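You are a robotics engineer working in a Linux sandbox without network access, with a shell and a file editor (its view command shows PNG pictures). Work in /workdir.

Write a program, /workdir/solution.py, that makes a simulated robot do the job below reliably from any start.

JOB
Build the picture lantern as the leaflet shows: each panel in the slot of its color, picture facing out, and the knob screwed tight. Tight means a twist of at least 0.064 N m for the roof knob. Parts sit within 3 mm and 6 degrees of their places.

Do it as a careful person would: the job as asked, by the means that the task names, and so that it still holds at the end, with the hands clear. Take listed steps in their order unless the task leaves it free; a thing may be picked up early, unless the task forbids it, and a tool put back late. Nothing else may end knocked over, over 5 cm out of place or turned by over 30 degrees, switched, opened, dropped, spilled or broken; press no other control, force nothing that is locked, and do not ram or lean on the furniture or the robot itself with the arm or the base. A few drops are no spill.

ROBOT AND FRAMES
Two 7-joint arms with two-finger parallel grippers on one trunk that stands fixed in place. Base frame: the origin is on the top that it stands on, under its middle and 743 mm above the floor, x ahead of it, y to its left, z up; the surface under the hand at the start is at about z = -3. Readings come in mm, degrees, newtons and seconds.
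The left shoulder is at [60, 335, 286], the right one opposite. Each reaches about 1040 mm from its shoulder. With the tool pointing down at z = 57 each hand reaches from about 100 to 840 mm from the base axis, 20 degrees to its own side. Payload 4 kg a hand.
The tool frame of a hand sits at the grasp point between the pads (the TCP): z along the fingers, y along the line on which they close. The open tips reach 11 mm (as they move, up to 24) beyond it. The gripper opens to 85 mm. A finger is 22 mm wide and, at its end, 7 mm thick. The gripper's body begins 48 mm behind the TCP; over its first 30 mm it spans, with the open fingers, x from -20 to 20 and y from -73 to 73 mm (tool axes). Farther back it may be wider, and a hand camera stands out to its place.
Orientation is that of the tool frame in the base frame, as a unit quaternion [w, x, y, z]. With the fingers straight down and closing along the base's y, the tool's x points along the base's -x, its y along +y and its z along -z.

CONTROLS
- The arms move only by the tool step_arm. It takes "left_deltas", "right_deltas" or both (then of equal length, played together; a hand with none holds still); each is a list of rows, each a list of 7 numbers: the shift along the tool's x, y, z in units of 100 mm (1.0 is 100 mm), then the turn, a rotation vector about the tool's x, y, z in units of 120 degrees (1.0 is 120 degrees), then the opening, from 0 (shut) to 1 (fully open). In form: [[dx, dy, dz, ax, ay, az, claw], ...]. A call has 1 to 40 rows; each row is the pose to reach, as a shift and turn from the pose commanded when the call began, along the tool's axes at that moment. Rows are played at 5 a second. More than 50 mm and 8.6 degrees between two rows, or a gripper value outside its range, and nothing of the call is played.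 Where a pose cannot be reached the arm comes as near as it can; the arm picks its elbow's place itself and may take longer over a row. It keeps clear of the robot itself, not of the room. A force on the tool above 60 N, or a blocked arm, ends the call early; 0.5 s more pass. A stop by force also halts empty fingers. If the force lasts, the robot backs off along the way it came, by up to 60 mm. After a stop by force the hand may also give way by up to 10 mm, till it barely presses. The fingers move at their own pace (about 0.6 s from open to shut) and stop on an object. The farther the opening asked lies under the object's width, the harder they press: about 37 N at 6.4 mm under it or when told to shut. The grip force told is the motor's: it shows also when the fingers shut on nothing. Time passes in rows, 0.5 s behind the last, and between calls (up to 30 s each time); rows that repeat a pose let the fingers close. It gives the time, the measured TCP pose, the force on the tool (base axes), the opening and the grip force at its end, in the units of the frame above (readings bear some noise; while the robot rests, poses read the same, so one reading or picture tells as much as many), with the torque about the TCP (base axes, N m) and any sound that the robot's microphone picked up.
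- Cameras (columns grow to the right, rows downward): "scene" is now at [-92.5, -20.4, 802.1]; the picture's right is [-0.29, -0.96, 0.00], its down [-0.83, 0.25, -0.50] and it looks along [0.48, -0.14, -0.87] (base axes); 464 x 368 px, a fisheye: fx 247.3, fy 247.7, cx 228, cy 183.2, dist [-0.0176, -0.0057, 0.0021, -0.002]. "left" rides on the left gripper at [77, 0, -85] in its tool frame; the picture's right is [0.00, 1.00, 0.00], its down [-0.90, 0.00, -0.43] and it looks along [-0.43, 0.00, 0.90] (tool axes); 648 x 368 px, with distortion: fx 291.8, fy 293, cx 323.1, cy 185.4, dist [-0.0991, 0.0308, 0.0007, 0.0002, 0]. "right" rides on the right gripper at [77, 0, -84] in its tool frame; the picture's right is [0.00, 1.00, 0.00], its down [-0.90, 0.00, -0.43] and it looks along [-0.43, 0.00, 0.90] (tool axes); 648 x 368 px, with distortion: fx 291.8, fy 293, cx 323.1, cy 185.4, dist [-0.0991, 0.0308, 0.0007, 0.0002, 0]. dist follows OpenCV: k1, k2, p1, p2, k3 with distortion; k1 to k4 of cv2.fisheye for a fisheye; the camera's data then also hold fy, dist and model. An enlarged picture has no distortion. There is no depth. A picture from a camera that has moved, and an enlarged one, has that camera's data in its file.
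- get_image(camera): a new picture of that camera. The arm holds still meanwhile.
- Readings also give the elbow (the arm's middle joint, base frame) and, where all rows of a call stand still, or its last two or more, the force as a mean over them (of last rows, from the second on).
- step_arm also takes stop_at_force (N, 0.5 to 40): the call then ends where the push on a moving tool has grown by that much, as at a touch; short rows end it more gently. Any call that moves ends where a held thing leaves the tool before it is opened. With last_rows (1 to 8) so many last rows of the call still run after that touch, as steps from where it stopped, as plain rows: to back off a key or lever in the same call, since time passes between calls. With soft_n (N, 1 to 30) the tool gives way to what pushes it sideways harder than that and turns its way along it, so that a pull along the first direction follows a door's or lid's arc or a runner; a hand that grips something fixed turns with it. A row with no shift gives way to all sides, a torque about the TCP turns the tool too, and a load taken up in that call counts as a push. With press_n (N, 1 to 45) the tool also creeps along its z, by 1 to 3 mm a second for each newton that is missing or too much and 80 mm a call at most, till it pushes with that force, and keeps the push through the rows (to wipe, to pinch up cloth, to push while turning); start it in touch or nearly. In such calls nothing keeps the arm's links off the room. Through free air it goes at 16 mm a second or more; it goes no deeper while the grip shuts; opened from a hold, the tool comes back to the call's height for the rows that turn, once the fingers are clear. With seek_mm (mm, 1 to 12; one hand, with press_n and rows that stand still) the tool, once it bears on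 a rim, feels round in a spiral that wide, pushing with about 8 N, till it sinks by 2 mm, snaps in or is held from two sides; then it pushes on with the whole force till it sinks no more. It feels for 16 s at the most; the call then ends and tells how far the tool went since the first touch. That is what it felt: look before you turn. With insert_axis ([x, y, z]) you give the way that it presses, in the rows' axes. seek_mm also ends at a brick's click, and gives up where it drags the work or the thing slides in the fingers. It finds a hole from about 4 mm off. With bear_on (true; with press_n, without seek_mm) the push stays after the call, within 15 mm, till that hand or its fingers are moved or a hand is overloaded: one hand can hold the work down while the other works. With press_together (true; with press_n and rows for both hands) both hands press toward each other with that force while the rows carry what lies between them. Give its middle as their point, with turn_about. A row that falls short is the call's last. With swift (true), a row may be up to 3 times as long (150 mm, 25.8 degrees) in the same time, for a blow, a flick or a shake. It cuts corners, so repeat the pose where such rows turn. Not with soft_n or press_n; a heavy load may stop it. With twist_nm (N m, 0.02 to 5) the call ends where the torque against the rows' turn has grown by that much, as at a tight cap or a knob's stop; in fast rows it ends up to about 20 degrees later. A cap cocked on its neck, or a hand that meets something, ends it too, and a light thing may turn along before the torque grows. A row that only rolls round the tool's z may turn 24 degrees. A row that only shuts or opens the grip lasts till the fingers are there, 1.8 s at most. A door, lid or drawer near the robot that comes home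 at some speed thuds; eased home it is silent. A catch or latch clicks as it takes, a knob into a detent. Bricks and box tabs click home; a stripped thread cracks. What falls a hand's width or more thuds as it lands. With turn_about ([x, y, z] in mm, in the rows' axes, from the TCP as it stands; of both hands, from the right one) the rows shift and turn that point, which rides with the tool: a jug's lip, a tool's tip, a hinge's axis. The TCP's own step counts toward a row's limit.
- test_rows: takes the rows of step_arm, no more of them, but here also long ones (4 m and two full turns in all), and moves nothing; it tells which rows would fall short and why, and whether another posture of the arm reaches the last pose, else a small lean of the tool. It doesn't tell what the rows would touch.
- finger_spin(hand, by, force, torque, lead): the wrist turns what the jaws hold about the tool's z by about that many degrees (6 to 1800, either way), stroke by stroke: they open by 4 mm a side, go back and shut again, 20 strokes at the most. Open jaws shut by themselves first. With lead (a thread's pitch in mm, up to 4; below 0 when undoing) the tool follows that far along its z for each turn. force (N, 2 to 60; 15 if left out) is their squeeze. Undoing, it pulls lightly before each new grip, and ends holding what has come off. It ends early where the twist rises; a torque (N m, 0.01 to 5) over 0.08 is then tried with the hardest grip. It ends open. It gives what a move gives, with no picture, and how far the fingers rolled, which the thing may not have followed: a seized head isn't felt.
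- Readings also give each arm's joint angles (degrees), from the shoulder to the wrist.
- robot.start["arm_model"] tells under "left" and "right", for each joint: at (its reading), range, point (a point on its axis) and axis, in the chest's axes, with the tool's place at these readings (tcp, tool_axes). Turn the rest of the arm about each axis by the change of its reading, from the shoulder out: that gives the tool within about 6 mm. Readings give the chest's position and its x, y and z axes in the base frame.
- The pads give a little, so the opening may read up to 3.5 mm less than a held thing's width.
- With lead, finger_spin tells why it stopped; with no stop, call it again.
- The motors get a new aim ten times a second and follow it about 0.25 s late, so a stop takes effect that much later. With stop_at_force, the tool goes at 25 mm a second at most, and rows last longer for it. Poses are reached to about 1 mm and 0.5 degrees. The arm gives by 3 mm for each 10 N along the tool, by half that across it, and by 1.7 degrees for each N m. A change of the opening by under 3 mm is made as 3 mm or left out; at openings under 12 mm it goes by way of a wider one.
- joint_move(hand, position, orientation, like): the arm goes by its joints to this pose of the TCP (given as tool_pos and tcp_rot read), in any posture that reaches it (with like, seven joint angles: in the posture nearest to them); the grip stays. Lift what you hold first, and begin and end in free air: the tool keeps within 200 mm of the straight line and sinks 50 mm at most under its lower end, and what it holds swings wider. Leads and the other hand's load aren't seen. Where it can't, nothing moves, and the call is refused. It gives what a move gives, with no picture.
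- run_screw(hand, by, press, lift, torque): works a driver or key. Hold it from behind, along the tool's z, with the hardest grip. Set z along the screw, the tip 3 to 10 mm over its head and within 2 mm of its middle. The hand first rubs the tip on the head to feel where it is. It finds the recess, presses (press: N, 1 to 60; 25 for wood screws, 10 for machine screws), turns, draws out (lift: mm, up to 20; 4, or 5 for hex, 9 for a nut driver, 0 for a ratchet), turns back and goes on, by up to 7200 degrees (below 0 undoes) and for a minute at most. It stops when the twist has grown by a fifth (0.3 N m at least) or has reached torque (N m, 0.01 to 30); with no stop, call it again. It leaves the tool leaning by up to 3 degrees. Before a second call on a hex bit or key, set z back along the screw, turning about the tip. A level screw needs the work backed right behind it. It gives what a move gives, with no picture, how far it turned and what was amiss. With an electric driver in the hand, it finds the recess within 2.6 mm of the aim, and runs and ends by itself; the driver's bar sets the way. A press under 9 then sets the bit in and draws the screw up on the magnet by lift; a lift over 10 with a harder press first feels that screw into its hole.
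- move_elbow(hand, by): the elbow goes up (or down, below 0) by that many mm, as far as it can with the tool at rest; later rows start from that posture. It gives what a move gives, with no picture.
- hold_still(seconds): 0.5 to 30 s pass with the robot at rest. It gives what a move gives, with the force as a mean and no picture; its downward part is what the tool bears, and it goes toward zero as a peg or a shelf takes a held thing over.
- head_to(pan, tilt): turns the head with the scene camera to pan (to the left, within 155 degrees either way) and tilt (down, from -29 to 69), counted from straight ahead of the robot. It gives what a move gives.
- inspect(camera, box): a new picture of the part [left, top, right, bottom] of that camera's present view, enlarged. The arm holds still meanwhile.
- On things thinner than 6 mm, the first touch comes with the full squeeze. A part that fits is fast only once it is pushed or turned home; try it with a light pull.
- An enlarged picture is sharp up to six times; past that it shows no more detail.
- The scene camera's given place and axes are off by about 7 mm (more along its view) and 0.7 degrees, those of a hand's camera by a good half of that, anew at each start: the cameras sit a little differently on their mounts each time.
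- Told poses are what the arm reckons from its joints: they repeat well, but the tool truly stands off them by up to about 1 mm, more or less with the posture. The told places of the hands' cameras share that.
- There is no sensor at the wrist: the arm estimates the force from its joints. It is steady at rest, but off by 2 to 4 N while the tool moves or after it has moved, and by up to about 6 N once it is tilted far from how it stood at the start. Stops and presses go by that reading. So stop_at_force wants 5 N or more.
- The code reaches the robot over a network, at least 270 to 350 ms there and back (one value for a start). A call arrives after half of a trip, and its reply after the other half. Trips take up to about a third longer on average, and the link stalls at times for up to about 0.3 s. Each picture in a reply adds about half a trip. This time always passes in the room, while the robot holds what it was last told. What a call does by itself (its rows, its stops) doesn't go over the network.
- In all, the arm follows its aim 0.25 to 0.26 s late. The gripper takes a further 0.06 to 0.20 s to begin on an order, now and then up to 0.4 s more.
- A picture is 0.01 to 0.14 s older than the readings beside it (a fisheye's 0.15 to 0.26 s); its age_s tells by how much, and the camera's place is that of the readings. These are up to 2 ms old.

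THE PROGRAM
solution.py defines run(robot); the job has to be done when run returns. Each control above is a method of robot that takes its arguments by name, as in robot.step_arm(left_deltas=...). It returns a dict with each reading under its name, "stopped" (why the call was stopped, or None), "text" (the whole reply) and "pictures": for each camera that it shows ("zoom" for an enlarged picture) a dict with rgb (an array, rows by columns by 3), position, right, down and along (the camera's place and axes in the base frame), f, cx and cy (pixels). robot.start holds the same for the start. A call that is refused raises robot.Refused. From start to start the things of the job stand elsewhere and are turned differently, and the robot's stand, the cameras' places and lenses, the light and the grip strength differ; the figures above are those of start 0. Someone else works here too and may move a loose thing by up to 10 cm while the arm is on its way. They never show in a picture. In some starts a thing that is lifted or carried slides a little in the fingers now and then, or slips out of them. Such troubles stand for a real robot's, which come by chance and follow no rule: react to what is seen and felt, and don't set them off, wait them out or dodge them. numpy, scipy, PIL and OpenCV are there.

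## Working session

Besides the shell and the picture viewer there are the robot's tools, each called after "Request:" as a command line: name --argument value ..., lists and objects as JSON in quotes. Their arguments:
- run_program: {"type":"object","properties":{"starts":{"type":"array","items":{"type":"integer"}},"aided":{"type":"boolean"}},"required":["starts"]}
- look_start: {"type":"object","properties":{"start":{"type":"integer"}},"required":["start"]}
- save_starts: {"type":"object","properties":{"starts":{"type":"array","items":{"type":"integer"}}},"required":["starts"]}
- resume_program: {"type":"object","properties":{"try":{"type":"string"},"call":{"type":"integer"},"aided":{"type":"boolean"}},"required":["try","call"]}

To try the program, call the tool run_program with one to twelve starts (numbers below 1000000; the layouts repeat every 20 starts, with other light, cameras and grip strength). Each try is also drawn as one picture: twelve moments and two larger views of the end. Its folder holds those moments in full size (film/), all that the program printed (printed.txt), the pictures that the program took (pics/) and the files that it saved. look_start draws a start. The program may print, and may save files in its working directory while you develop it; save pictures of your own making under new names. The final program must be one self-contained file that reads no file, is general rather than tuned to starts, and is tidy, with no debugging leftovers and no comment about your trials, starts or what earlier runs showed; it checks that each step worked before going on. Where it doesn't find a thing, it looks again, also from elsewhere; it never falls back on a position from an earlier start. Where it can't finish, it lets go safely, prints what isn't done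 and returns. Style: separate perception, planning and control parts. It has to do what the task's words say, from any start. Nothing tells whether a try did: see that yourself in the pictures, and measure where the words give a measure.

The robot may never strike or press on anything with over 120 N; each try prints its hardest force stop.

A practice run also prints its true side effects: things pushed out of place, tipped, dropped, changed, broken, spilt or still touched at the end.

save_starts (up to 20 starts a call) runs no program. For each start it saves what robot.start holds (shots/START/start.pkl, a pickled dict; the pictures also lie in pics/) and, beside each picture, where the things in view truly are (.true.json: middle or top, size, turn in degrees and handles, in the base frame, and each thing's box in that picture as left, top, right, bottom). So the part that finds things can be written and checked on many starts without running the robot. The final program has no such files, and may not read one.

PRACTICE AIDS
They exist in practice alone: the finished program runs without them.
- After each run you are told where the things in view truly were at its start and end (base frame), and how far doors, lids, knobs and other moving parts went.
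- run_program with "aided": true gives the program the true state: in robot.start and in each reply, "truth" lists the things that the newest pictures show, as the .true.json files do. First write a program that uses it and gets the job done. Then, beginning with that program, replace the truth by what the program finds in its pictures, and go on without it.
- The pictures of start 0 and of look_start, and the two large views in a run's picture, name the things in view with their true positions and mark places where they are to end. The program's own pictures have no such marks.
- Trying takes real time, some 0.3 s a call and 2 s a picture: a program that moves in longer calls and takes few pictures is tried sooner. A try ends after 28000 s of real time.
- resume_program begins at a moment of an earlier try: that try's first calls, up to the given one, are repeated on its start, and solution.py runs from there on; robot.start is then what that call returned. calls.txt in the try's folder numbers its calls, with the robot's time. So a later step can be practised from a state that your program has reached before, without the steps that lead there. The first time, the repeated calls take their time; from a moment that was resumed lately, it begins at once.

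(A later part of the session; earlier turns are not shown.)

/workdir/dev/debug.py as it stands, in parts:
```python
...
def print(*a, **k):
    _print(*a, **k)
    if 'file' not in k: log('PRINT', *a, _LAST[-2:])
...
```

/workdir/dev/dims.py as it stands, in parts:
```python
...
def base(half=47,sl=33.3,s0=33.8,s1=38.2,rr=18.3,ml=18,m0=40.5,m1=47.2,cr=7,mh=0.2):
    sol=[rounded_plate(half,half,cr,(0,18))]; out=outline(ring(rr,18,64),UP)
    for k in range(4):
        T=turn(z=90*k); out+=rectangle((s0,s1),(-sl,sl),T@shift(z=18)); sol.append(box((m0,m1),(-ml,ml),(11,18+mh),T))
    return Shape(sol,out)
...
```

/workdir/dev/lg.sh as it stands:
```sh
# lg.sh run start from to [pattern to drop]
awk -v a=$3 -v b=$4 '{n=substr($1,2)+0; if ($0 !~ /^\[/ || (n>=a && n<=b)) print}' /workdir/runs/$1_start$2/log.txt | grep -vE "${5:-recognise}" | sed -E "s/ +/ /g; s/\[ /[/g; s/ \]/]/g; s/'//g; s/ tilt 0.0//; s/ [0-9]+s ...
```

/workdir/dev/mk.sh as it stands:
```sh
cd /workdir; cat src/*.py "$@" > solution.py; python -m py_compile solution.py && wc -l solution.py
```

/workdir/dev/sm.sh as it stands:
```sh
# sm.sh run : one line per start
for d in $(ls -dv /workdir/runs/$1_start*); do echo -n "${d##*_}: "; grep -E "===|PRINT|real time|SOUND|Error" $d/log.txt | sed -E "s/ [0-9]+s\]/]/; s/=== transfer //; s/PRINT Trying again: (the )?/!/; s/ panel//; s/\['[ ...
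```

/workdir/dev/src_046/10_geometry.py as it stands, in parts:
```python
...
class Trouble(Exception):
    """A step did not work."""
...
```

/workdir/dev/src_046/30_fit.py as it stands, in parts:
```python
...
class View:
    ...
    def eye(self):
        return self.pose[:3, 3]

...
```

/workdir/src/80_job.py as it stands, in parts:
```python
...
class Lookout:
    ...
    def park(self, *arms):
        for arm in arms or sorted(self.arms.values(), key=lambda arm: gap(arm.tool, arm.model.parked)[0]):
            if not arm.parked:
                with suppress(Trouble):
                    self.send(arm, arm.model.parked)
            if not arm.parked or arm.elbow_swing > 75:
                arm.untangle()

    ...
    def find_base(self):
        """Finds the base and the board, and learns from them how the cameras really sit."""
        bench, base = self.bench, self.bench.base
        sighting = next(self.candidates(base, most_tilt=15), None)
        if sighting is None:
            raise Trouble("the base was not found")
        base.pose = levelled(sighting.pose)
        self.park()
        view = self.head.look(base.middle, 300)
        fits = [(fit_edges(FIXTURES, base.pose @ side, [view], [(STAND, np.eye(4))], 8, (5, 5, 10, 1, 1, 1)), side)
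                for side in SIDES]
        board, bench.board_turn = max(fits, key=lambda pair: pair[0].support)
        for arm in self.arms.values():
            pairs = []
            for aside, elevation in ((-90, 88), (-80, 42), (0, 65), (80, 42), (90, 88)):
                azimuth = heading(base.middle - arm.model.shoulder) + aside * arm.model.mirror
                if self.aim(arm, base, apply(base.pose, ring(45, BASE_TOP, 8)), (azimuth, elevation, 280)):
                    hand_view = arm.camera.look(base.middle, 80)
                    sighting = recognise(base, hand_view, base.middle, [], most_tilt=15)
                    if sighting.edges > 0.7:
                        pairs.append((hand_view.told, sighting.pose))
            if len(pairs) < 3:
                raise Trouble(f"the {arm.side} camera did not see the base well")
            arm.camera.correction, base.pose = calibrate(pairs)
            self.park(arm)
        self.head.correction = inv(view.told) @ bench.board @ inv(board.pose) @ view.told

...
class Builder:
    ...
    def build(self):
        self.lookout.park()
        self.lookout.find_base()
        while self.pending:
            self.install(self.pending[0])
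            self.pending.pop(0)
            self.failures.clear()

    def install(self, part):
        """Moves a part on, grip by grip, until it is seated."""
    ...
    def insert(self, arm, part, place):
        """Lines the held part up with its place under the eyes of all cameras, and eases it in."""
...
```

```bash
cd /workdir && python - <<'E'
import sys
sys.path.insert(0,'dev'); from ed import *
sub('80', """        bench, base = self.bench, self.bench.base
        sighting = next(""", """        bench, base = self.bench, self.bench.base
        self.park()
        base.pose = None
        sighting = next(""")
sub('80', """            pairs = []
""", """            pairs, arm.camera.correction = [], np.eye(4)
""")
sub('80', """        self.lookout.park()
        self.lookout.find_base()
        while self.pending:
            self.install(self.pending[0])
            self.pending.pop(0)
            self.failures.clear()
""", """        self.survey()
        while self.pending:
            self.install(self.pending[0])
            self.pending.pop(0)
            self.failures.clear()

    def survey(self):
        for _ in range(3):
            try:
                return self.lookout.find_base()
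            except Trouble as trouble:
                print(f"Trying again: {trouble}.")
        raise Trouble("the base could not be measured")
""")
E
cat > dev/once.py <<'E'

_cal = calibrate; _cn = [0]
def calibrate(pairs):
    _cn[0] += 1
    if _cn[0] == 2: raise Trouble('exercise of the retry')
    return _cal(pairs)
E
sh dev/mk.sh dev/debug.py dev/once.py
```

```text
1889 solution.py
```

Request:
run_program --starts '[88,83,59,79]'

```text
start 88: the program ran to its end; ended at 1104 s after 494 calls; force stops 0; side effects: none; picture: runs/047_start88/film.png
truly, at the start (base frame, mm): tulip panel middle [319.0, -59.0, 44.0], turned -88.0 degrees; sun panel middle [307.0, 256.0, 44.0], turned -88.0 degrees; leaf panel middle [311.0, 151.0, 44.0], turned -88.0 degrees; snowflake panel middle [322.0, -164.0, 44.0], turned -88.0 degrees; battery tea light middle [226.0, 210.0, 23.0], turned 142.0 degrees; lantern roof middle [151.0, -111.0, 31.0], turned 104.0 degrees; roof knob middle [198.0, -243.0, 8.0], turned 95.0 degrees; lantern leaflet middle [506.0, 22.0, 129.0], turned -89.0 degrees; folded yellow t-shirt middle [409.0, -393.0, 35.0], turned -87.0 degrees; folded yellow t-shirt middle [420.0, -400.0, 14.0], turned -89.0 degrees; shirts board middle [408.0, -396.0, 0.0], turned -88.0 degrees; lantern board middle [247.0, 43.0, 6.0], turned -88.0 degrees; lantern base middle [197.0, 41.0, 13.0], turned -88.0 degrees; yellow t-shirt middle [359.0, 485.0, 29.0], its own corners (two of the hem, then the upper outer ends) [[368.0, 420.0, -3.0], [362.0, 468.0, -3.0], [458.0, 522.0, -3.0], [288.0, 428.0, -3.0]], the middle of its top edge [369.0, 564.0, -2.0], 19% lying open
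truly, at the end (base frame, mm): tulip panel middle [159.0, 41.0, 48.0], turned -89.0 degrees; sun panel middle [197.0, 4.0, 48.0], turned 1.0 degrees; leaf panel middle [234.0, 42.0, 48.0], turned 91.0 degrees; snowflake panel middle [195.0, 79.0, 48.0], turned -179.0 degrees; battery tea light middle [197.0, 42.0, 36.0], turned 147.0 degrees; lantern roof middle [196.0, 41.0, 106.0], turned 91.0 degrees; roof knob middle [196.0, 41.0, 136.0], turned 92.0 degrees; folded yellow t-shirt middle [409.0, -393.0, 35.0], turned -87.0 degrees; yellow t-shirt middle [359.0, 485.0, 29.0], its own corners (two of the hem, then the upper outer ends) [[368.0, 420.0, -3.0], [362.0, 468.0, -3.0], [458.0, 522.0, -3.0], [288.0, 428.0, -3.0]], the middle of its top edge [369.0, 564.0, -2.0], 19% lying open; folded yellow t-shirt middle [420.0, -400.0, 14.0], turned -89.0 degrees; shirts board middle [408.0, -396.0, 0.0], turned -88.0 degrees
Trying again: exercise of the retry.

start 83: the program ran to its end; ended at 1066 s after 481 calls; force stops 0; side effects: none; picture: runs/047_start83/film.png
truly, at the start (base frame, mm): tulip panel middle [355.0, -26.0, 38.0], turned -97.0 degrees; sun panel middle [393.0, 287.0, 38.0], turned -97.0 degrees; leaf panel middle [380.0, 183.0, 38.0], turned -97.0 degrees; snowflake panel middle [342.0, -130.0, 38.0], turned -97.0 degrees; battery tea light middle [194.0, 285.0, 14.0], turned -150.0 degrees; lantern roof middle [259.0, -23.0, 25.0], turned -110.0 degrees; roof knob middle [158.0, -144.0, 10.0], turned 176.0 degrees; lantern board middle [300.0, 87.0, 0.0], turned -97.0 degrees; lantern base middle [250.0, 93.0, 7.0], turned -97.0 degrees; lantern leaflet middle [599.0, 125.0, 123.0], turned -100.0 degrees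; yellow t-shirt middle [481.0, 505.0, 23.0], its own corners (two of the hem, then the upper outer ends) [[479.0, 439.0, -9.0], [480.0, 488.0, -9.0], [584.0, 527.0, -9.0], [402.0, 460.0, -9.0]], the middle of its top edge [503.0, 581.0, -8.0], 19% lying open; folded yellow t-shirt middle [392.0, -369.0, 29.0], turned -96.0 degrees; folded yellow t-shirt middle [402.0, -378.0, 8.0], turned -98.0 degrees
truly, at the end (base frame, mm): tulip panel middle [213.0, 98.0, 42.0], turned -98.0 degrees; sun panel middle [245.0, 55.0, 42.0], turned -8.0 degrees; leaf panel middle [287.0, 87.0, 42.0], turned 82.0 degrees; snowflake panel middle [256.0, 130.0, 42.0], turned 172.0 degrees; battery tea light middle [251.0, 93.0, 30.0], turned -105.0 degrees; lantern roof middle [250.0, 93.0, 100.0], turned -98.0 degrees; roof knob middle [250.0, 93.0, 130.0], turned -114.0 degrees; folded yellow t-shirt middle [392.0, -369.0, 29.0], turned -96.0 degrees; yellow t-shirt middle [481.0, 505.0, 23.0], its own corners (two of the hem, then the upper outer ends) [[479.0, 439.0, -9.0], [480.0, 488.0, -9.0], [584.0, 527.0, -9.0], [402.0, 460.0, -9.0]], the middle of its top edge [503.0, 581.0, -8.0], 19% lying open; folded yellow t-shirt middle [402.0, -378.0, 8.0], turned -98.0 degrees; shirts board middle [390.0, -373.0, -6.0], turned -97.0 degrees; lantern leaflet middle [599.0, 125.0, 123.0], turned -100.0 degrees
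Trying again: exercise of the retry.

start 59: the program ran to its end; ended at 1064 s after 479 calls; force stops 0; side effects: none; picture: runs/047_start59/film.png
truly, at the start (base frame, mm): tulip panel middle [402.0, 31.0, 46.0], turned -83.0 degrees; sun panel middle [364.0, 344.0, 46.0], turned -83.0 degrees; leaf panel middle [377.0, 239.0, 46.0], turned -83.0 degrees; snowflake panel middle [415.0, -73.0, 46.0], turned -83.0 degrees; battery tea light middle [167.0, 275.0, 20.0], turned 73.0 degrees; lantern roof middle [210.0, -12.0, 31.0], turned 8.0 degrees; roof knob middle [255.0, -103.0, 18.0], turned 62.0 degrees; yellow t-shirt middle [397.0, 576.0, 31.0], its own corners (two of the hem, then the upper outer ends) [[411.0, 512.0, -1.0], [401.0, 560.0, -1.0], [492.0, 622.0, -1.0], [331.0, 514.0, -1.0]], the middle of its top edge [400.0, 656.0, -1.0], 19% lying open; lantern leaflet middle [580.0, 151.0, 130.0], turned -86.0 degrees; lantern base middle [272.0, 121.0, 15.0], turned -83.0 degrees; lantern board middle [322.0, 127.0, 8.0], turned -83.0 degrees; folded yellow t-shirt middle [520.0, -294.0, 37.0], turned -82.0 degrees; folded yellow t-shirt middle [532.0, -300.0, 16.0], turned -84.0 degrees; shirts board middle [520.0, -297.0, 2.0], turned -83.0 degrees
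truly, at the end (base frame, mm): tulip panel middle [237.0, 117.0, 50.0], turned -84.0 degrees; sun panel middle [276.0, 84.0, 50.0], turned 6.0 degrees; leaf panel middle [309.0, 125.0, 50.0], turned 96.0 degrees; lantern roof middle [273.0, 121.0, 107.0], turned 6.0 degrees; roof knob middle [273.0, 121.0, 138.0], turned 111.0 degrees; yellow t-shirt middle [397.0, 576.0, 31.0], its own corners (two of the hem, then the upper outer ends) [[411.0, 512.0, -1.0], [401.0, 560.0, -1.0], [492.0, 622.0, -1.0], [331.0, 514.0, -1.0]], the middle of its top edge [400.0, 656.0, -1.0], 19% lying open; folded yellow t-shirt middle [520.0, -294.0, 37.0], turned -82.0 degrees; folded yellow t-shirt middle [532.0, -300.0, 16.0], turned -84.0 degrees; shirts board middle [520.0, -297.0, 2.0], turned -83.0 degrees; lantern leaflet middle [580.0, 151.0, 130.0], turned -86.0 degrees
Trying again: exercise of the retry.

start 79: the program ran to its end; ended at 1098 s after 494 calls; force stops 0; side effects: none; picture: runs/047_start79/film.png
truly, at the start (base frame, mm): tulip panel middle [402.0, 31.0, 41.0], turned -83.0 degrees; sun panel middle [364.0, 344.0, 41.0], turned -83.0 degrees; leaf panel middle [377.0, 239.0, 41.0], turned -83.0 degrees; snowflake panel middle [415.0, -73.0, 41.0], turned -83.0 degrees; battery tea light middle [167.0, 275.0, 16.0], turned 73.0 degrees; lantern roof middle [210.0, -12.0, 27.0], turned 8.0 degrees; roof knob middle [255.0, -103.0, 13.0], turned 62.0 degrees; yellow t-shirt middle [397.0, 576.0, 27.0], its own corners (two of the hem, then the upper outer ends) [[411.0, 512.0, -5.0], [401.0, 560.0, -5.0], [492.0, 622.0, -6.0], [331.0, 514.0, -6.0]], the middle of its top edge [400.0, 656.0, -5.0], 19% lying open; lantern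 leaflet middle [580.0, 151.0, 126.0], turned -86.0 degrees; lantern base middle [272.0, 121.0, 10.0], turned -83.0 degrees; lantern board middle [322.0, 127.0, 3.0], turned -83.0 degrees
truly, at the end (base frame, mm): tulip panel middle [235.0, 117.0, 45.0], turned -84.0 degrees; sun panel middle [276.0, 83.0, 45.0], turned 6.0 degrees; leaf panel middle [309.0, 125.0, 45.0], turned 96.0 degrees; lantern roof middle [272.0, 120.0, 103.0], turned 6.0 degrees; roof knob middle [272.0, 120.0, 133.0], turned 50.0 degrees; yellow t-shirt middle [397.0, 576.0, 27.0], its own corners (two of the hem, then the upper outer ends) [[411.0, 512.0, -5.0], [401.0, 560.0, -5.0], [492.0, 622.0, -6.0], [331.0, 514.0, -6.0]], the middle of its top edge [400.0, 656.0, -5.0], 19% lying open; folded yellow t-shirt middle [520.0, -294.0, 32.0], turned -82.0 degrees; folded yellow t-shirt middle [532.0, -300.0, 11.0], turned -84.0 degrees; shirts board middle [520.0, -297.0, -3.0], turned -83.0 degrees; lantern leaflet middle [580.0, 151.0, 126.0], turned -86.0 degrees
Trying again: exercise of the retry.
```

```bash
cd /workdir && sh dev/sm.sh 047; for s in 88 83 59 79; do echo "== $s"; grep -E "calibrate" runs/047_start$s/log.txt | cut -c1-140; grep -E "opening" runs/047_start$s/log.txt | head -1 | cut -c1-130; grep -c "measure tea" runs/047_start$s/log.txt; done
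```

```text
start59: [36]!exercise of the retry.  [100]tea light [148]orange [188]blue [228]yellow [263]green [298]roof [336]knob [479]real time 1591 cpu 149 

start79: [37]!exercise of the retry.  [101]tea light [165]orange [203]blue [242]yellow [278]green [316]roof [352]knob [494]real time 1654 cpu 162 

start83: [41]!exercise of the retry.  [112]tea light [152]orange [189]blue [227]yellow [263]green [304]roof [338]knob [481]real time 1615 cpu 164 

start88: [43]!exercise of the retry.  [110]tea light [150]orange [199]blue [238]yellow [277]green [314]roof [350]knob [494]real time 1585 cpu 151 

== 88
[29 62s] calibrate 5 [ 0.48  3.72 -0.36 -0.08 -0.22  0.42] [196.6  41.3   4. ] yaw 1.9 tilt 0.0
[67 135s] calibrate 5 [ 0.53  3.82 -0.39 -0.08 -0.2   0.39] [196.5  41.3   4.1] yaw 1.9 tilt 0.0
[81 166s] calibrate 5 [ 0.03 -1.81 -3.37  0.21  0.12  0.42] [196.2  42.1   3.8] yaw 2.0 tilt 0.0
[121 239s]   opening 31 35.3 [224.7 210.8  34.2] [-0.3, -0.9, 0.3] grip 16.5
4
== 83
[26 57s] calibrate 5 [-1.18 -0.68 -2.97  0.02  0.26 -0.05] [250.2  92.4  -1.4] yaw -6.8 tilt 0.0
[63 128s] calibrate 5 [-1.2  -0.66 -3.03  0.05  0.24 -0.02] [250.3  92.4  -1.4] yaw -6.8 tilt 0.0
[77 159s] calibrate 5 [-2.04  4.05 -4.02  0.24 -0.21  0.22] [249.5  92.1  -1.3] yaw -7.1 tilt 0.0
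[123 252s]   opening 31 35.1 [197.3 284.5  30.8] [0.2, 0.1, 2.1] grip 10.9
4
== 59
[21 43s] calibrate 5 [-1.99  0.4  -0.19  0.26 -0.46  0.42] [272.5 120.8   6.1] yaw 6.6 tilt 0.0
[58 114s] calibrate 5 [-2.16  0.63 -0.12  0.3  -0.4   0.32] [272.5 120.7   6. ] yaw 6.7 tilt 0.0
[70 143s] calibrate 5 [ 2.55  2.27 13.12  0.05 -0.34 -0.45] [271.9 121.    5.5] yaw 7.0 tilt 0.0
[112 223s]   opening 31 35.6 [166.6 272.1  35. ] [-1.3, 0.0, 1.3] grip 21.3
5
== 79
[23 47s] calibrate 5 [ 1.01  3.09  1.51  0.06 -0.25  0.66] [272.3 121.1   1.8] yaw 6.8 tilt 0.0
[59 119s] calibrate 5 [ 0.8   2.96  1.41  0.07 -0.22  0.59] [272.4 121.2   1.8] yaw 6.9 tilt 0.0
[72 148s] calibrate 5 [-2.56 -3.08 -2.42 -0.22  0.41 -0.16] [272.7 120.1   1.6] yaw 7.4 tilt 0.0
[111 226s]   opening 31 35.2 [167.4 272.2  30.3] [0.8, 0.9, 0.3] grip 23.5
10
```

```bash
cd /workdir && for f in runs/*/log.txt; do l=$(grep -E "opening.*grip" $f | head -1); [ -n "$l" ] && echo "$(dirname $f | cut -d/ -f2) $l"; done | sed -E 's/\[[^]]*\]//g; s/ +/ /g' | awk '$4>33 && $4<37' | sort -k6 -n -r | head -20; sh dev/lg.sh 047 79 105 166 | head -50
```

```text
047_start79 opening 31 35.2 grip 23.5
047_start59 opening 31 35.6 grip 21.3
046_start79 opening 32 35.6 grip 19.2
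047_start88 opening 31 35.3 grip 16.5
046_start91 opening 32 35.6 grip 16.4
046_start59 opening 32 35.1 grip 14.5
046_start92 opening 32 35.6 grip 13.6
046_start88 opening 32 35.6 grip 13.0
046_start83 opening 32 35.5 grip 11.4
046_start90 opening 32 35.6 grip 11.3
047_start83 opening 31 35.1 grip 10.9
046_start89 opening 32 35.5 grip 10.1
046_start87 opening 32 35.7 grip 10.0
046_start85 opening 32 35.7 grip 8.1
[105] travel right [102. 182. 189.] lean 16 [62 33 -44 98 44 53 110]
[106] examine tea light [172.7 274.9 -1.2] yaw -6.5 tilt 17.4 0.74/0.95 
[106] plan right final True c2.4 w 36 58 pitch 15 leans 9 15 to base [272.6 120. 14.6] yaw 82.4
[108] travel right [164. 265. 85.] lean 9 [97 49 28 80 -25 49 -87]
[109] confirm [173.2 275.6 -1.2] yaw -6.5 tilt 16.9 0.78/0.94 
[111] opening 31 35.2 [167.4 272.2 30.3] [0.8, 0.9, 0.3] grip 23.5
[112] guide 1 short [0.38 0.47 0.58 0.01 0.11 -0.] F [0.4 2.1 -0.6] w 35.2
[113] travel right [275. 124. 74.] lean 15 [66 50 4 75 -4 70 1]
[115] travel left [306. 310. 230.] lean 27 [6 7 33 123 -26 70 -40]
[118] measure tea light [-0.44 -0.76 26.23 -0.38 1.14 0.] [0.79/0.99, 0.75/0.89] base [272.3 120.2 1.6] yaw 7.4 
[119] guide 2 short [-1.59 0.67 -0.36 0.21 0.18 -0.09] F [1.7 0.9 -0.2] w 35.2
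[122] measure tea light [-0.37 -1.23 7.91 -0.93 0.11 0.] [0.81/1.00, 0.83/0.84] base [272.4 120.5 1.6] yaw 7.4 
[123] guide 2 short [1.26 -0.09 0.62 -0.01 -0.17 0.08] F [2.3 0.5 0.1] w 35.2
[126] measure tea light [-0.08 1.16 8.31 0.65 0.43 0.] [0.82/0.99, 0.82/0.86] base [272.5 120.3 1.6] yaw 7.5 
[127] guide 2 short [-0.16 -0.04 -0.66 0.06 -0.04 -0.02] F [2.6 0.7 0.4] w 35.2
[130] measure tea light [-0.15 -0.89 7.73 -1.97 0.61 0.] [0.82/0.99, 0.82/0.84] base [272.4 120.4 1.6] yaw 7.5 
[131] guide 2 short [-0.15 -0.28 0.36 -0.03 0.19 -0.01] F [2. 0.4 0.1] w 35.2
[134] measure tea light [0.76 0.77 8.25 2.09 -1.13 0.] [0.83/1.00, 0.79/0.87] base [272.4 120.4 1.6] yaw 7.4 
[135] guide 2 short [0.03 0.46 -0.6 -0.27 -0.29 -0.01] F [2.7 0.6 -1.] w 35.2
[138] measure tea light [-1.22 -1.09 7.4 -2. 0.97 0.] [0.83/0.99, 0.85/0.85] base [272.4 120.4 1.6] yaw 7.4 
[139] guide 2 short [0.07 -0.12 -0.19 0.17 0.33 -0.] F [1.4 1. -1.4] w 35.2
[142] measure tea light [1.04 1.25 8.2 1.95 -1.1 0.] [0.83/1.00, 0.79/0.87] base [272.4 120.4 1.6] yaw 7.4 
[143] guide 2 short [-0.24 0.11 0.47 -0.13 0.1 0.05] F [1.3 1.9 -1.5] w 35.2
[146] measure tea light [-0.45 -0.73 8.34 -0.91 0.01 0.] [0.83/0.99, 0.81/0.86] base [272.3 120.4 1.6] yaw 7.5 
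[147] guide 22 short [0.3 -0.81 1.34 -0.06 -0.28 -0.03] F [0.9 0.4 1.] w 35.2
[150] measure tea light [0.48 0.59 0.3 1.03 -0.04 0.] [0.84/1.00, 0.87/0.84] base [272.7 120.4 1.6] yaw 7.5 
[151] opening 46 46.0 [274.7 124.9 46.4] [0.4, 1.0, -1.1] grip 0.1
[155] measure tea light [0.55 0.43 -0.21 -0.62 0.07 0.] [0.89/0.93, 0.91/0.88] base [272.6 120.6 1.5] yaw 7.3 
[157] travel left [413. 465. 306.] lean 0 [0 11 26 96 -5 75 27]
[158] travel right [414. -464. 306.] lean 0 [5 11 32 96 -6 75 28]
[159] follow_base [272.8 120.1 1.5] yaw 7.4 0.95/1.00 
[165] === transfer orange panel
```

```bash
cd /workdir && cat src/30_fit.py; grep -n "def best_fit" -A28 src/40_search.py; cat dev/replay.py
```

```text
# ======================================================================================
# Perception: fitting the models to pictures
# ======================================================================================

OPPONENT = np.array([[0.33, 0.34, 0.33], [0.9, -0.9, 0.0], [0.45, 0.45, -0.9]], np.float32)
EDGE_CONTRAST = 2.5


class View:
    """An enlarged, undistorted picture and the pose of its camera."""

    def __init__(self, picture, correction=np.eye(4)):
        self.rgb = np.asarray(picture["rgb"], np.float32)
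        self.focal = picture["f"]
        self.centre = np.array([picture["cx"], picture["cy"]], float)
        self.told = camera_pose(picture)
        self.pose = self.told @ correction
        self.tones = cv2.GaussianBlur(self.rgb, (0, 0), 0.7) @ OPPONENT.T

    @property
    def eye(self):
        return self.pose[:3, 3]

    def project(self, points):
        local = (points - self.eye) @ self.pose[:3, :3]
        return self.centre + self.focal * local[..., :2] / np.maximum(local[..., 2:], 1.0)

    def ray(self, pixel):
        return unit(self.pose[:3, :3] @ np.r_[(pixel - self.centre) / self.focal, 1])

    def scale(self, point):
        """Pixels per mm at a point."""
        return self.focal / max((point - self.eye) @ self.pose[:3, 2], 1.0)

    def contains(self, pixels, border=3):
        return ((pixels > border) & (pixels < np.array(self.rgb.shape[1::-1]) - 1 - border)).all(axis=-1)


def camera_pose(picture):
    pose = shift(*picture["position"])
    pose[:3, :3] = Rotation.from_matrix(np.c_[picture["right"], picture["down"], picture["along"]]).as_matrix()
    return pose


def sample(image, pixels):
    flat = pixels.reshape(len(pixels), -1, 2).astype(np.float32)
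    values = cv2.remap(image, flat, None, cv2.INTER_LINEAR, borderMode=cv2.BORDER_REPLICATE)
    return values.reshape(pixels.shape[:-1] + image.shape[2:])


def unhidden(points, eye, others, margin=1.0):
    """Whether the eye sees each point past the other (shape, pose) bodies."""
    seen = np.ones(len(points), bool)
    for shape, pose in others:
        towards, middle = unit(points - eye), apply(pose, shape.middle) - eye
        near = seen & (norm(np.cross(towards, middle), axis=1) < shape.radius + 2 * margin)
        if near.any():
            back = inv(pose)
            local = apply(back, points[near] - 2.5 * margin * towards[near])
            seen[near] = ~shape.hides(local, apply(back, eye), margin)
    return seen


def seen_edges(shape, pose, view, others, most=400):
    """The shape's edge points in view: model points, their pixels and their normals in the picture."""
    index = shape.visible(apply(inv(pose), view.eye))
    index = index[view.contains(view.project(apply(pose, shape.points[index])))]
    index = index[:: len(index) // most + 1]
    index = index[unhidden(apply(pose, shape.points[index]), view.eye, others)]
    points = shape.points[index]
    pixels = view.project(apply(pose, points))
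    along = unit(view.project(apply(pose, points + 0.1 * shape.tangents[index])) - pixels)
    return points, pixels, along[:, ::-1] * [1, -1]


class EdgeMatches:
    """For each edge point of a model, the strongest picture edges that cross its normal."""

    def __init__(self, view, points, pixels, normals, reach):
        self.view, self.points, self.pixels, self.normals = view, points, pixels, normals
        across = np.arange(-int(reach) - 3, int(reach) + 4)
        line = pixels[:, None] + across[None, :, None] * normals[:, None]
        tangents = (normals[:, ::-1] * [-1, 1])[:, None]
        profile = np.mean([sample(view.tones, line + k * tangents) for k in (-3, -1.5, 0, 1.5, 3)], axis=0)
        slope = norm(profile[:, 2:] - profile[:, :-2], axis=2) / 2
        before, peak, after = slope[:, :-2], slope[:, 1:-1], slope[:, 2:]
        offsets = across[2:-2] + (after - before) / np.maximum(4 * peak - 2 * before - 2 * after, 1e-6)
        peak = np.where((peak > before) & (peak >= after), peak, 0)
        best = np.argsort(-peak, axis=1)[:, :4]
        self.offsets = np.take_along_axis(offsets, best, axis=1).clip(-99, 99)
        contrast = np.take_along_axis(peak, best, axis=1)
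        self.clarity = contrast**2 / (contrast**2 + EDGE_CONTRAST**2)
        self.weights = self.clarity * (0.4 + np.sqrt(np.minimum(contrast, 25) / 25))

    def travel(self, pose):
        """How far the points lie along their normals at this pose."""
        return ((self.view.project(apply(pose, self.points)) - self.pixels) * self.normals).sum(axis=1)

    def equations(self, pose, blur):
        """Normal equations for the step that draws the points to the picture edges near them."""
        now = self.travel(pose)
        misses = self.offsets - now[:, None]
        pull = self.weights * np.exp(-0.5 * (misses / blur) ** 2)
        pull /= pull.sum(axis=1, keepdims=True) + 0.25
        slopes = np.stack([(self.travel(pose @ nudge(step)) - now) / 0.01 for step in 0.01 * np.eye(6)], axis=1)
        trust = 0.1 / blur**2
        return trust * slopes.T @ (slopes * pull.sum(axis=1)[:, None]), trust * slopes.T @ (pull * misses).sum(axis=1)

    def support(self, pose, blur):
        misses = self.offsets - self.travel(pose)[:, None]
        return (self.clarity * np.exp(-0.5 * (misses / blur) ** 4)).max(axis=1)


@dataclass
class Fit:
    pose: np.ndarray
    support: float  # the share of the model's edges that the pictures show


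def fit_edges(shape, start, views, others=(), reach=3.0, doubt=(5, 5, 5, 10, 10, 10), slack=0.0):
    """Draws the model from the start pose onto the pictures' edges that lie within reach.

    doubt: how far the start may be off along and about its axes; slack: how far the views may disagree.
    """
    pose, stiffness = start, np.diag(1 / np.square(doubt))
    scales = [view.scale(apply(start, shape.middle)) for view in views]
    for spread in (*np.geomspace(reach / 2, 0.2, 4), 0.0):
        stage = []
        for view, scale in zip(views, scales):
            edges = seen_edges(shape, pose, view, others)
            blur = max(0.7, max(spread, slack) * scale)
            if len(edges[0]) >= 8:
                stage.append((EdgeMatches(view, *edges, 2.5 * blur + 1), blur, max(1.3, (0.22 + slack) * scale)))
        if not stage:
            return Fit(start, 0.0)
        for _ in range(4):
            systems = [matches.equations(pose, blur) for matches, blur, _ in stage]
            matrix = stiffness + sum(system[0] for system in systems)
            vector = stiffness @ step_between(pose, start) + sum(system[1] for system in systems)
            pose = pose @ nudge(np.linalg.solve(matrix, vector))
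    return Fit(pose, float(np.concatenate([matches.support(pose, width) for matches, _, width in stage]).mean()))


def fit_in_view(shape, pose, view, others):
    """Where one view shows a body of known pose; the camera's place may be off by a few mm."""
    starts = [pose] + [shift(*view.pose[:3, :3] @ offset) @ pose for offset in ring(2.5, 0, 5)]
    fits = (fit_edges(shape, start, [view], others, 2, (1, 1, 1, 0.1, 0.1, 0.2)) for start in starts)
    return max(fits, key=attrgetter("support"))
158:def best_fit(part, starts, views, others, doubt=(5, 5, 5, 10, 10, 10), slack=0.0, retries=12, by="match"):
159-    """The best of the fits from the start poses and from poses strewn round the best one."""
160-    def attempt(start, reach):
161-        fit = fit_edges(part.shape, start, views, others, reach, doubt, slack)
162-        return Sighting(fit.pose, fit.support, paint_match(part, fit.pose, views, others),
163-                        max(exposure(part.shape, fit.pose, view, others) for view in views))
164-
165-    best = max((attempt(start, 2 + part.shape.radius / 20) for start in starts), key=attrgetter(by))
166-    middle = shift(*part.shape.middle)
167-    spread = np.minimum(np.repeat([1.6, 110 / part.shape.radius], 3), np.array(doubt) / 2)
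168-    for step in np.random.default_rng(0).normal(size=(retries, 6)) * spread:
169-        if best.edges > 0.93:
170-            break
171-        best = max(best, attempt(best.pose @ middle @ nudge(step) @ inv(middle), 2.0), key=attrgetter(by))
172-    return best
173-
174-
175-def recognise(part, view, point, others, most_tilt=180):
176-    """The part's best pose near a point, from one view."""
177-    starts = [pose for _, pose in search(part, view, point, 14 + part.shape.radius / 3, most_tilt)[:12]]
178-    if part.pose is not None and norm(part.middle - point) < 5:
179-        starts.append(part.pose)
180-    return best_fit(part, starts, [view], others, doubt=(10, 10, 10, 15, 15, 15), retries=6, by="merit")
181-
182-
183-def seated_guesses(part):
184-    """Start poses for a part that was let go in its seat, where it may lean, and how far they may be off."""
185-    leaning = [part.seat.facing(part).pose @ turn(y=degrees) for degrees in (0, -3, 3)]
186-    return [part.pose, *leaning], np.repeat([5, part.sway], 3)
"""Offline: a Lookout that is fed the recorded pictures of a run."""
import sys, json, pickle, glob, importlib.util, numpy as np, cv2
sys.path.insert(0, '/workdir/dev')
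from pc import pics
np.set_printoptions(precision=2, suppress=True, linewidth=200, legacy='1.25')
def load(path):
    spec = importlib.util.spec_from_file_location('sol', path); m = importlib.util.module_from_spec(spec); sys.modules['sol'] = m; spec.loader.exec_module(m); return m
def picture(f):
    p = json.load(open(f[:-3] + 'json')); p['rgb'] = cv2.imread(f)[..., ::-1]; return p
class Stub: pass
class Replay:
    def __init__(s, S, run, start):
        s.S = S; s.P = pics(run, start)
        s.calls = {int(l.split()[0]): l.split()[-1] for l in open(f'/workdir/runs/{run}_start{start}/calls.txt')}
        s.robot = Stub(); s.robot.start = pickle.load(open(f'/workdir/shots/{start}/start.pkl', 'rb'))
        s.arms = {h: S.Arm(s.robot, h) for h in S.HANDS}; s.bench = b = S.Bench()
        s.L = S.Lookout.__new__(S.Lookout); s.L.arms, s.L.bench = s.arms, b
        s.L.head = S.Camera(s.robot, 'scene', picture(f'/workdir/runs/{run}_start{start}/pics/002_scene.png'))
    def is_head(s, c): return np.linalg.norm(np.array(json.load(open(s.P[c][:-3] + 'json'))['position']) - s.L.head.mount[:3, 3]) < 20
    def calibrate(s, rough):
        S, b = s.S, s.bench; b.base.pose = rough
        hand = [c for c in sorted(s.P) if not s.is_head(c)][:10]
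        for arm, cs in zip(s.arms.values(), (hand[:5], hand[5:])):
            vs = [S.View(picture(s.P[c])) for c in cs]
            pairs = [(v.told, g.pose) for v in vs if (g := S.recognise(b.base, v, b.base.middle, [], most_tilt=15)).edges > 0.7]
            arm.camera.correction, b.base.pose = S.calibrate(pairs)
        v = S.View(picture(s.P[max(c for c in s.P if c < hand[0])]))
        f = S.fit_edges(S.FIXTURES, b.base.pose, [v], [(S.STAND, np.eye(4))], 20, (15, 15, 10, 1, 1, 1))
        s.L.head.correction = S.inv(v.told) @ b.board @ S.inv(f.pose) @ v.told
    def feed(s, **calls):
        """calls: scene=, left=, right= call numbers"""
        S = s.S
        for cam in [s.L.head] + [a.camera for a in s.arms.values()]:
            c = calls.get(cam.name)
            cam.look = (lambda *a, c=c, cam=cam: c and S.View(picture(s.P[c]), cam.correction))
            if cam.name != 'scene':
                arm = s.arms[cam.name]
                tool = S.camera_pose(picture(s.P[c])) @ S.inv(cam.mount) if c else arm.model.parked
                arm.reading = dict(arm.reading); arm.reading[cam.name + '_tool_pos'] = tool[:3, 3]
                arm.reading[cam.name + '_tcp_rot'] = np.roll(S.Rotation.from_matrix(tool[:3, :3]).as_quat(), 1)
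```

```bash
cd /workdir && sh dev/mk.sh && awk 'length>120' solution.py; grep -nEi "truth|pickle|open\(|debug|log\(|start [0-9]|trial|earlier|TODO|imwrite|\.save" solution.py; grep -n "print(" solution.py; grep -n "#" solution.py | grep -v "# ====" | cut -c1-170; python -m pyflakes solution.py 2>&1 | head; cp solution.py dev/final_c.py; md5sum solution.py
```

```text
1802 solution.py
1618:                print(f"Trying again: {trouble}.")
1631:                print(f"Trying again: {trouble}.")
1788:            print(f"Lowering the {part.name} where it is: {trouble}.")
1798:        print(f"Stopped: {trouble}. Not done: {', '.join(part.name for part in builder.pending)}.")
1802:        print(f"The hands could not be parked: {trouble}.")
36:# Geometry
239:# Models: the kit and the robot
241:# Every part has its origin in the middle of its foot and z up. A panel's picture faces its +x.
242:# The board carries the base; in their common frame x points from the base to the racks.
246:SLOTS = {"orange": SIDES[0], "blue": SIDES[1], "yellow": SIDES[3], "green": SIDES[2]}  # in the leaflet's order
265:KNOB_TORQUE = 0.13  # N m; about twice what the job asks for
268:# Room that is left to whatever stands behind and beside the board.
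302:    paint: dict  # for each colour, the most telling first, points inside the part that show it
303:    folds: int  # how often it looks the same in one turn about z; 0 if it is round
305:    pose: np.ndarray = None  # where it was last seen
306:    squeeze: float = 7.0  # how far under its width the fingers are told to close
336:    final: bool = False  # whether the part is to stay there
427:# Perception: fitting the models to pictures
542:    support: float  # the share of the model's edges that the pictures show
577:# Perception: searching pictures for the parts
579:# For each colour: hue, saturation and value, each as (none below, full from, full to, none above).
591:TEMPLATE_RADIUS = 32  # pixels
792:# Perception: the cameras
843:# Planning: reach, routes and viewpoints
961:# Planning: grips, places and ways into the seats
964:STANDOFF = 55.0  # how far from a grip the hand begins its approach
965:HEADROOM = 180.0  # the least height at which an empty hand crosses the board
966:MOST_LEAN = 62.0  # of a gripping hand, from straight down
967:# Offsets that are tried in turn while a part sticks on a rim.
973:    tool: np.ndarray  # the tool's pose in the part's frame
975:    opening: float  # on the way there
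1181:            # The knob is screwed about the tool's axis, and a panel's edges must stay free.
1220:# Control
1351:# The job: looking
1593:# The job: building
python3.13: No module named pyflakes
8c657aa5a9efcbd768fdfe9de52fde37  solution.py
```

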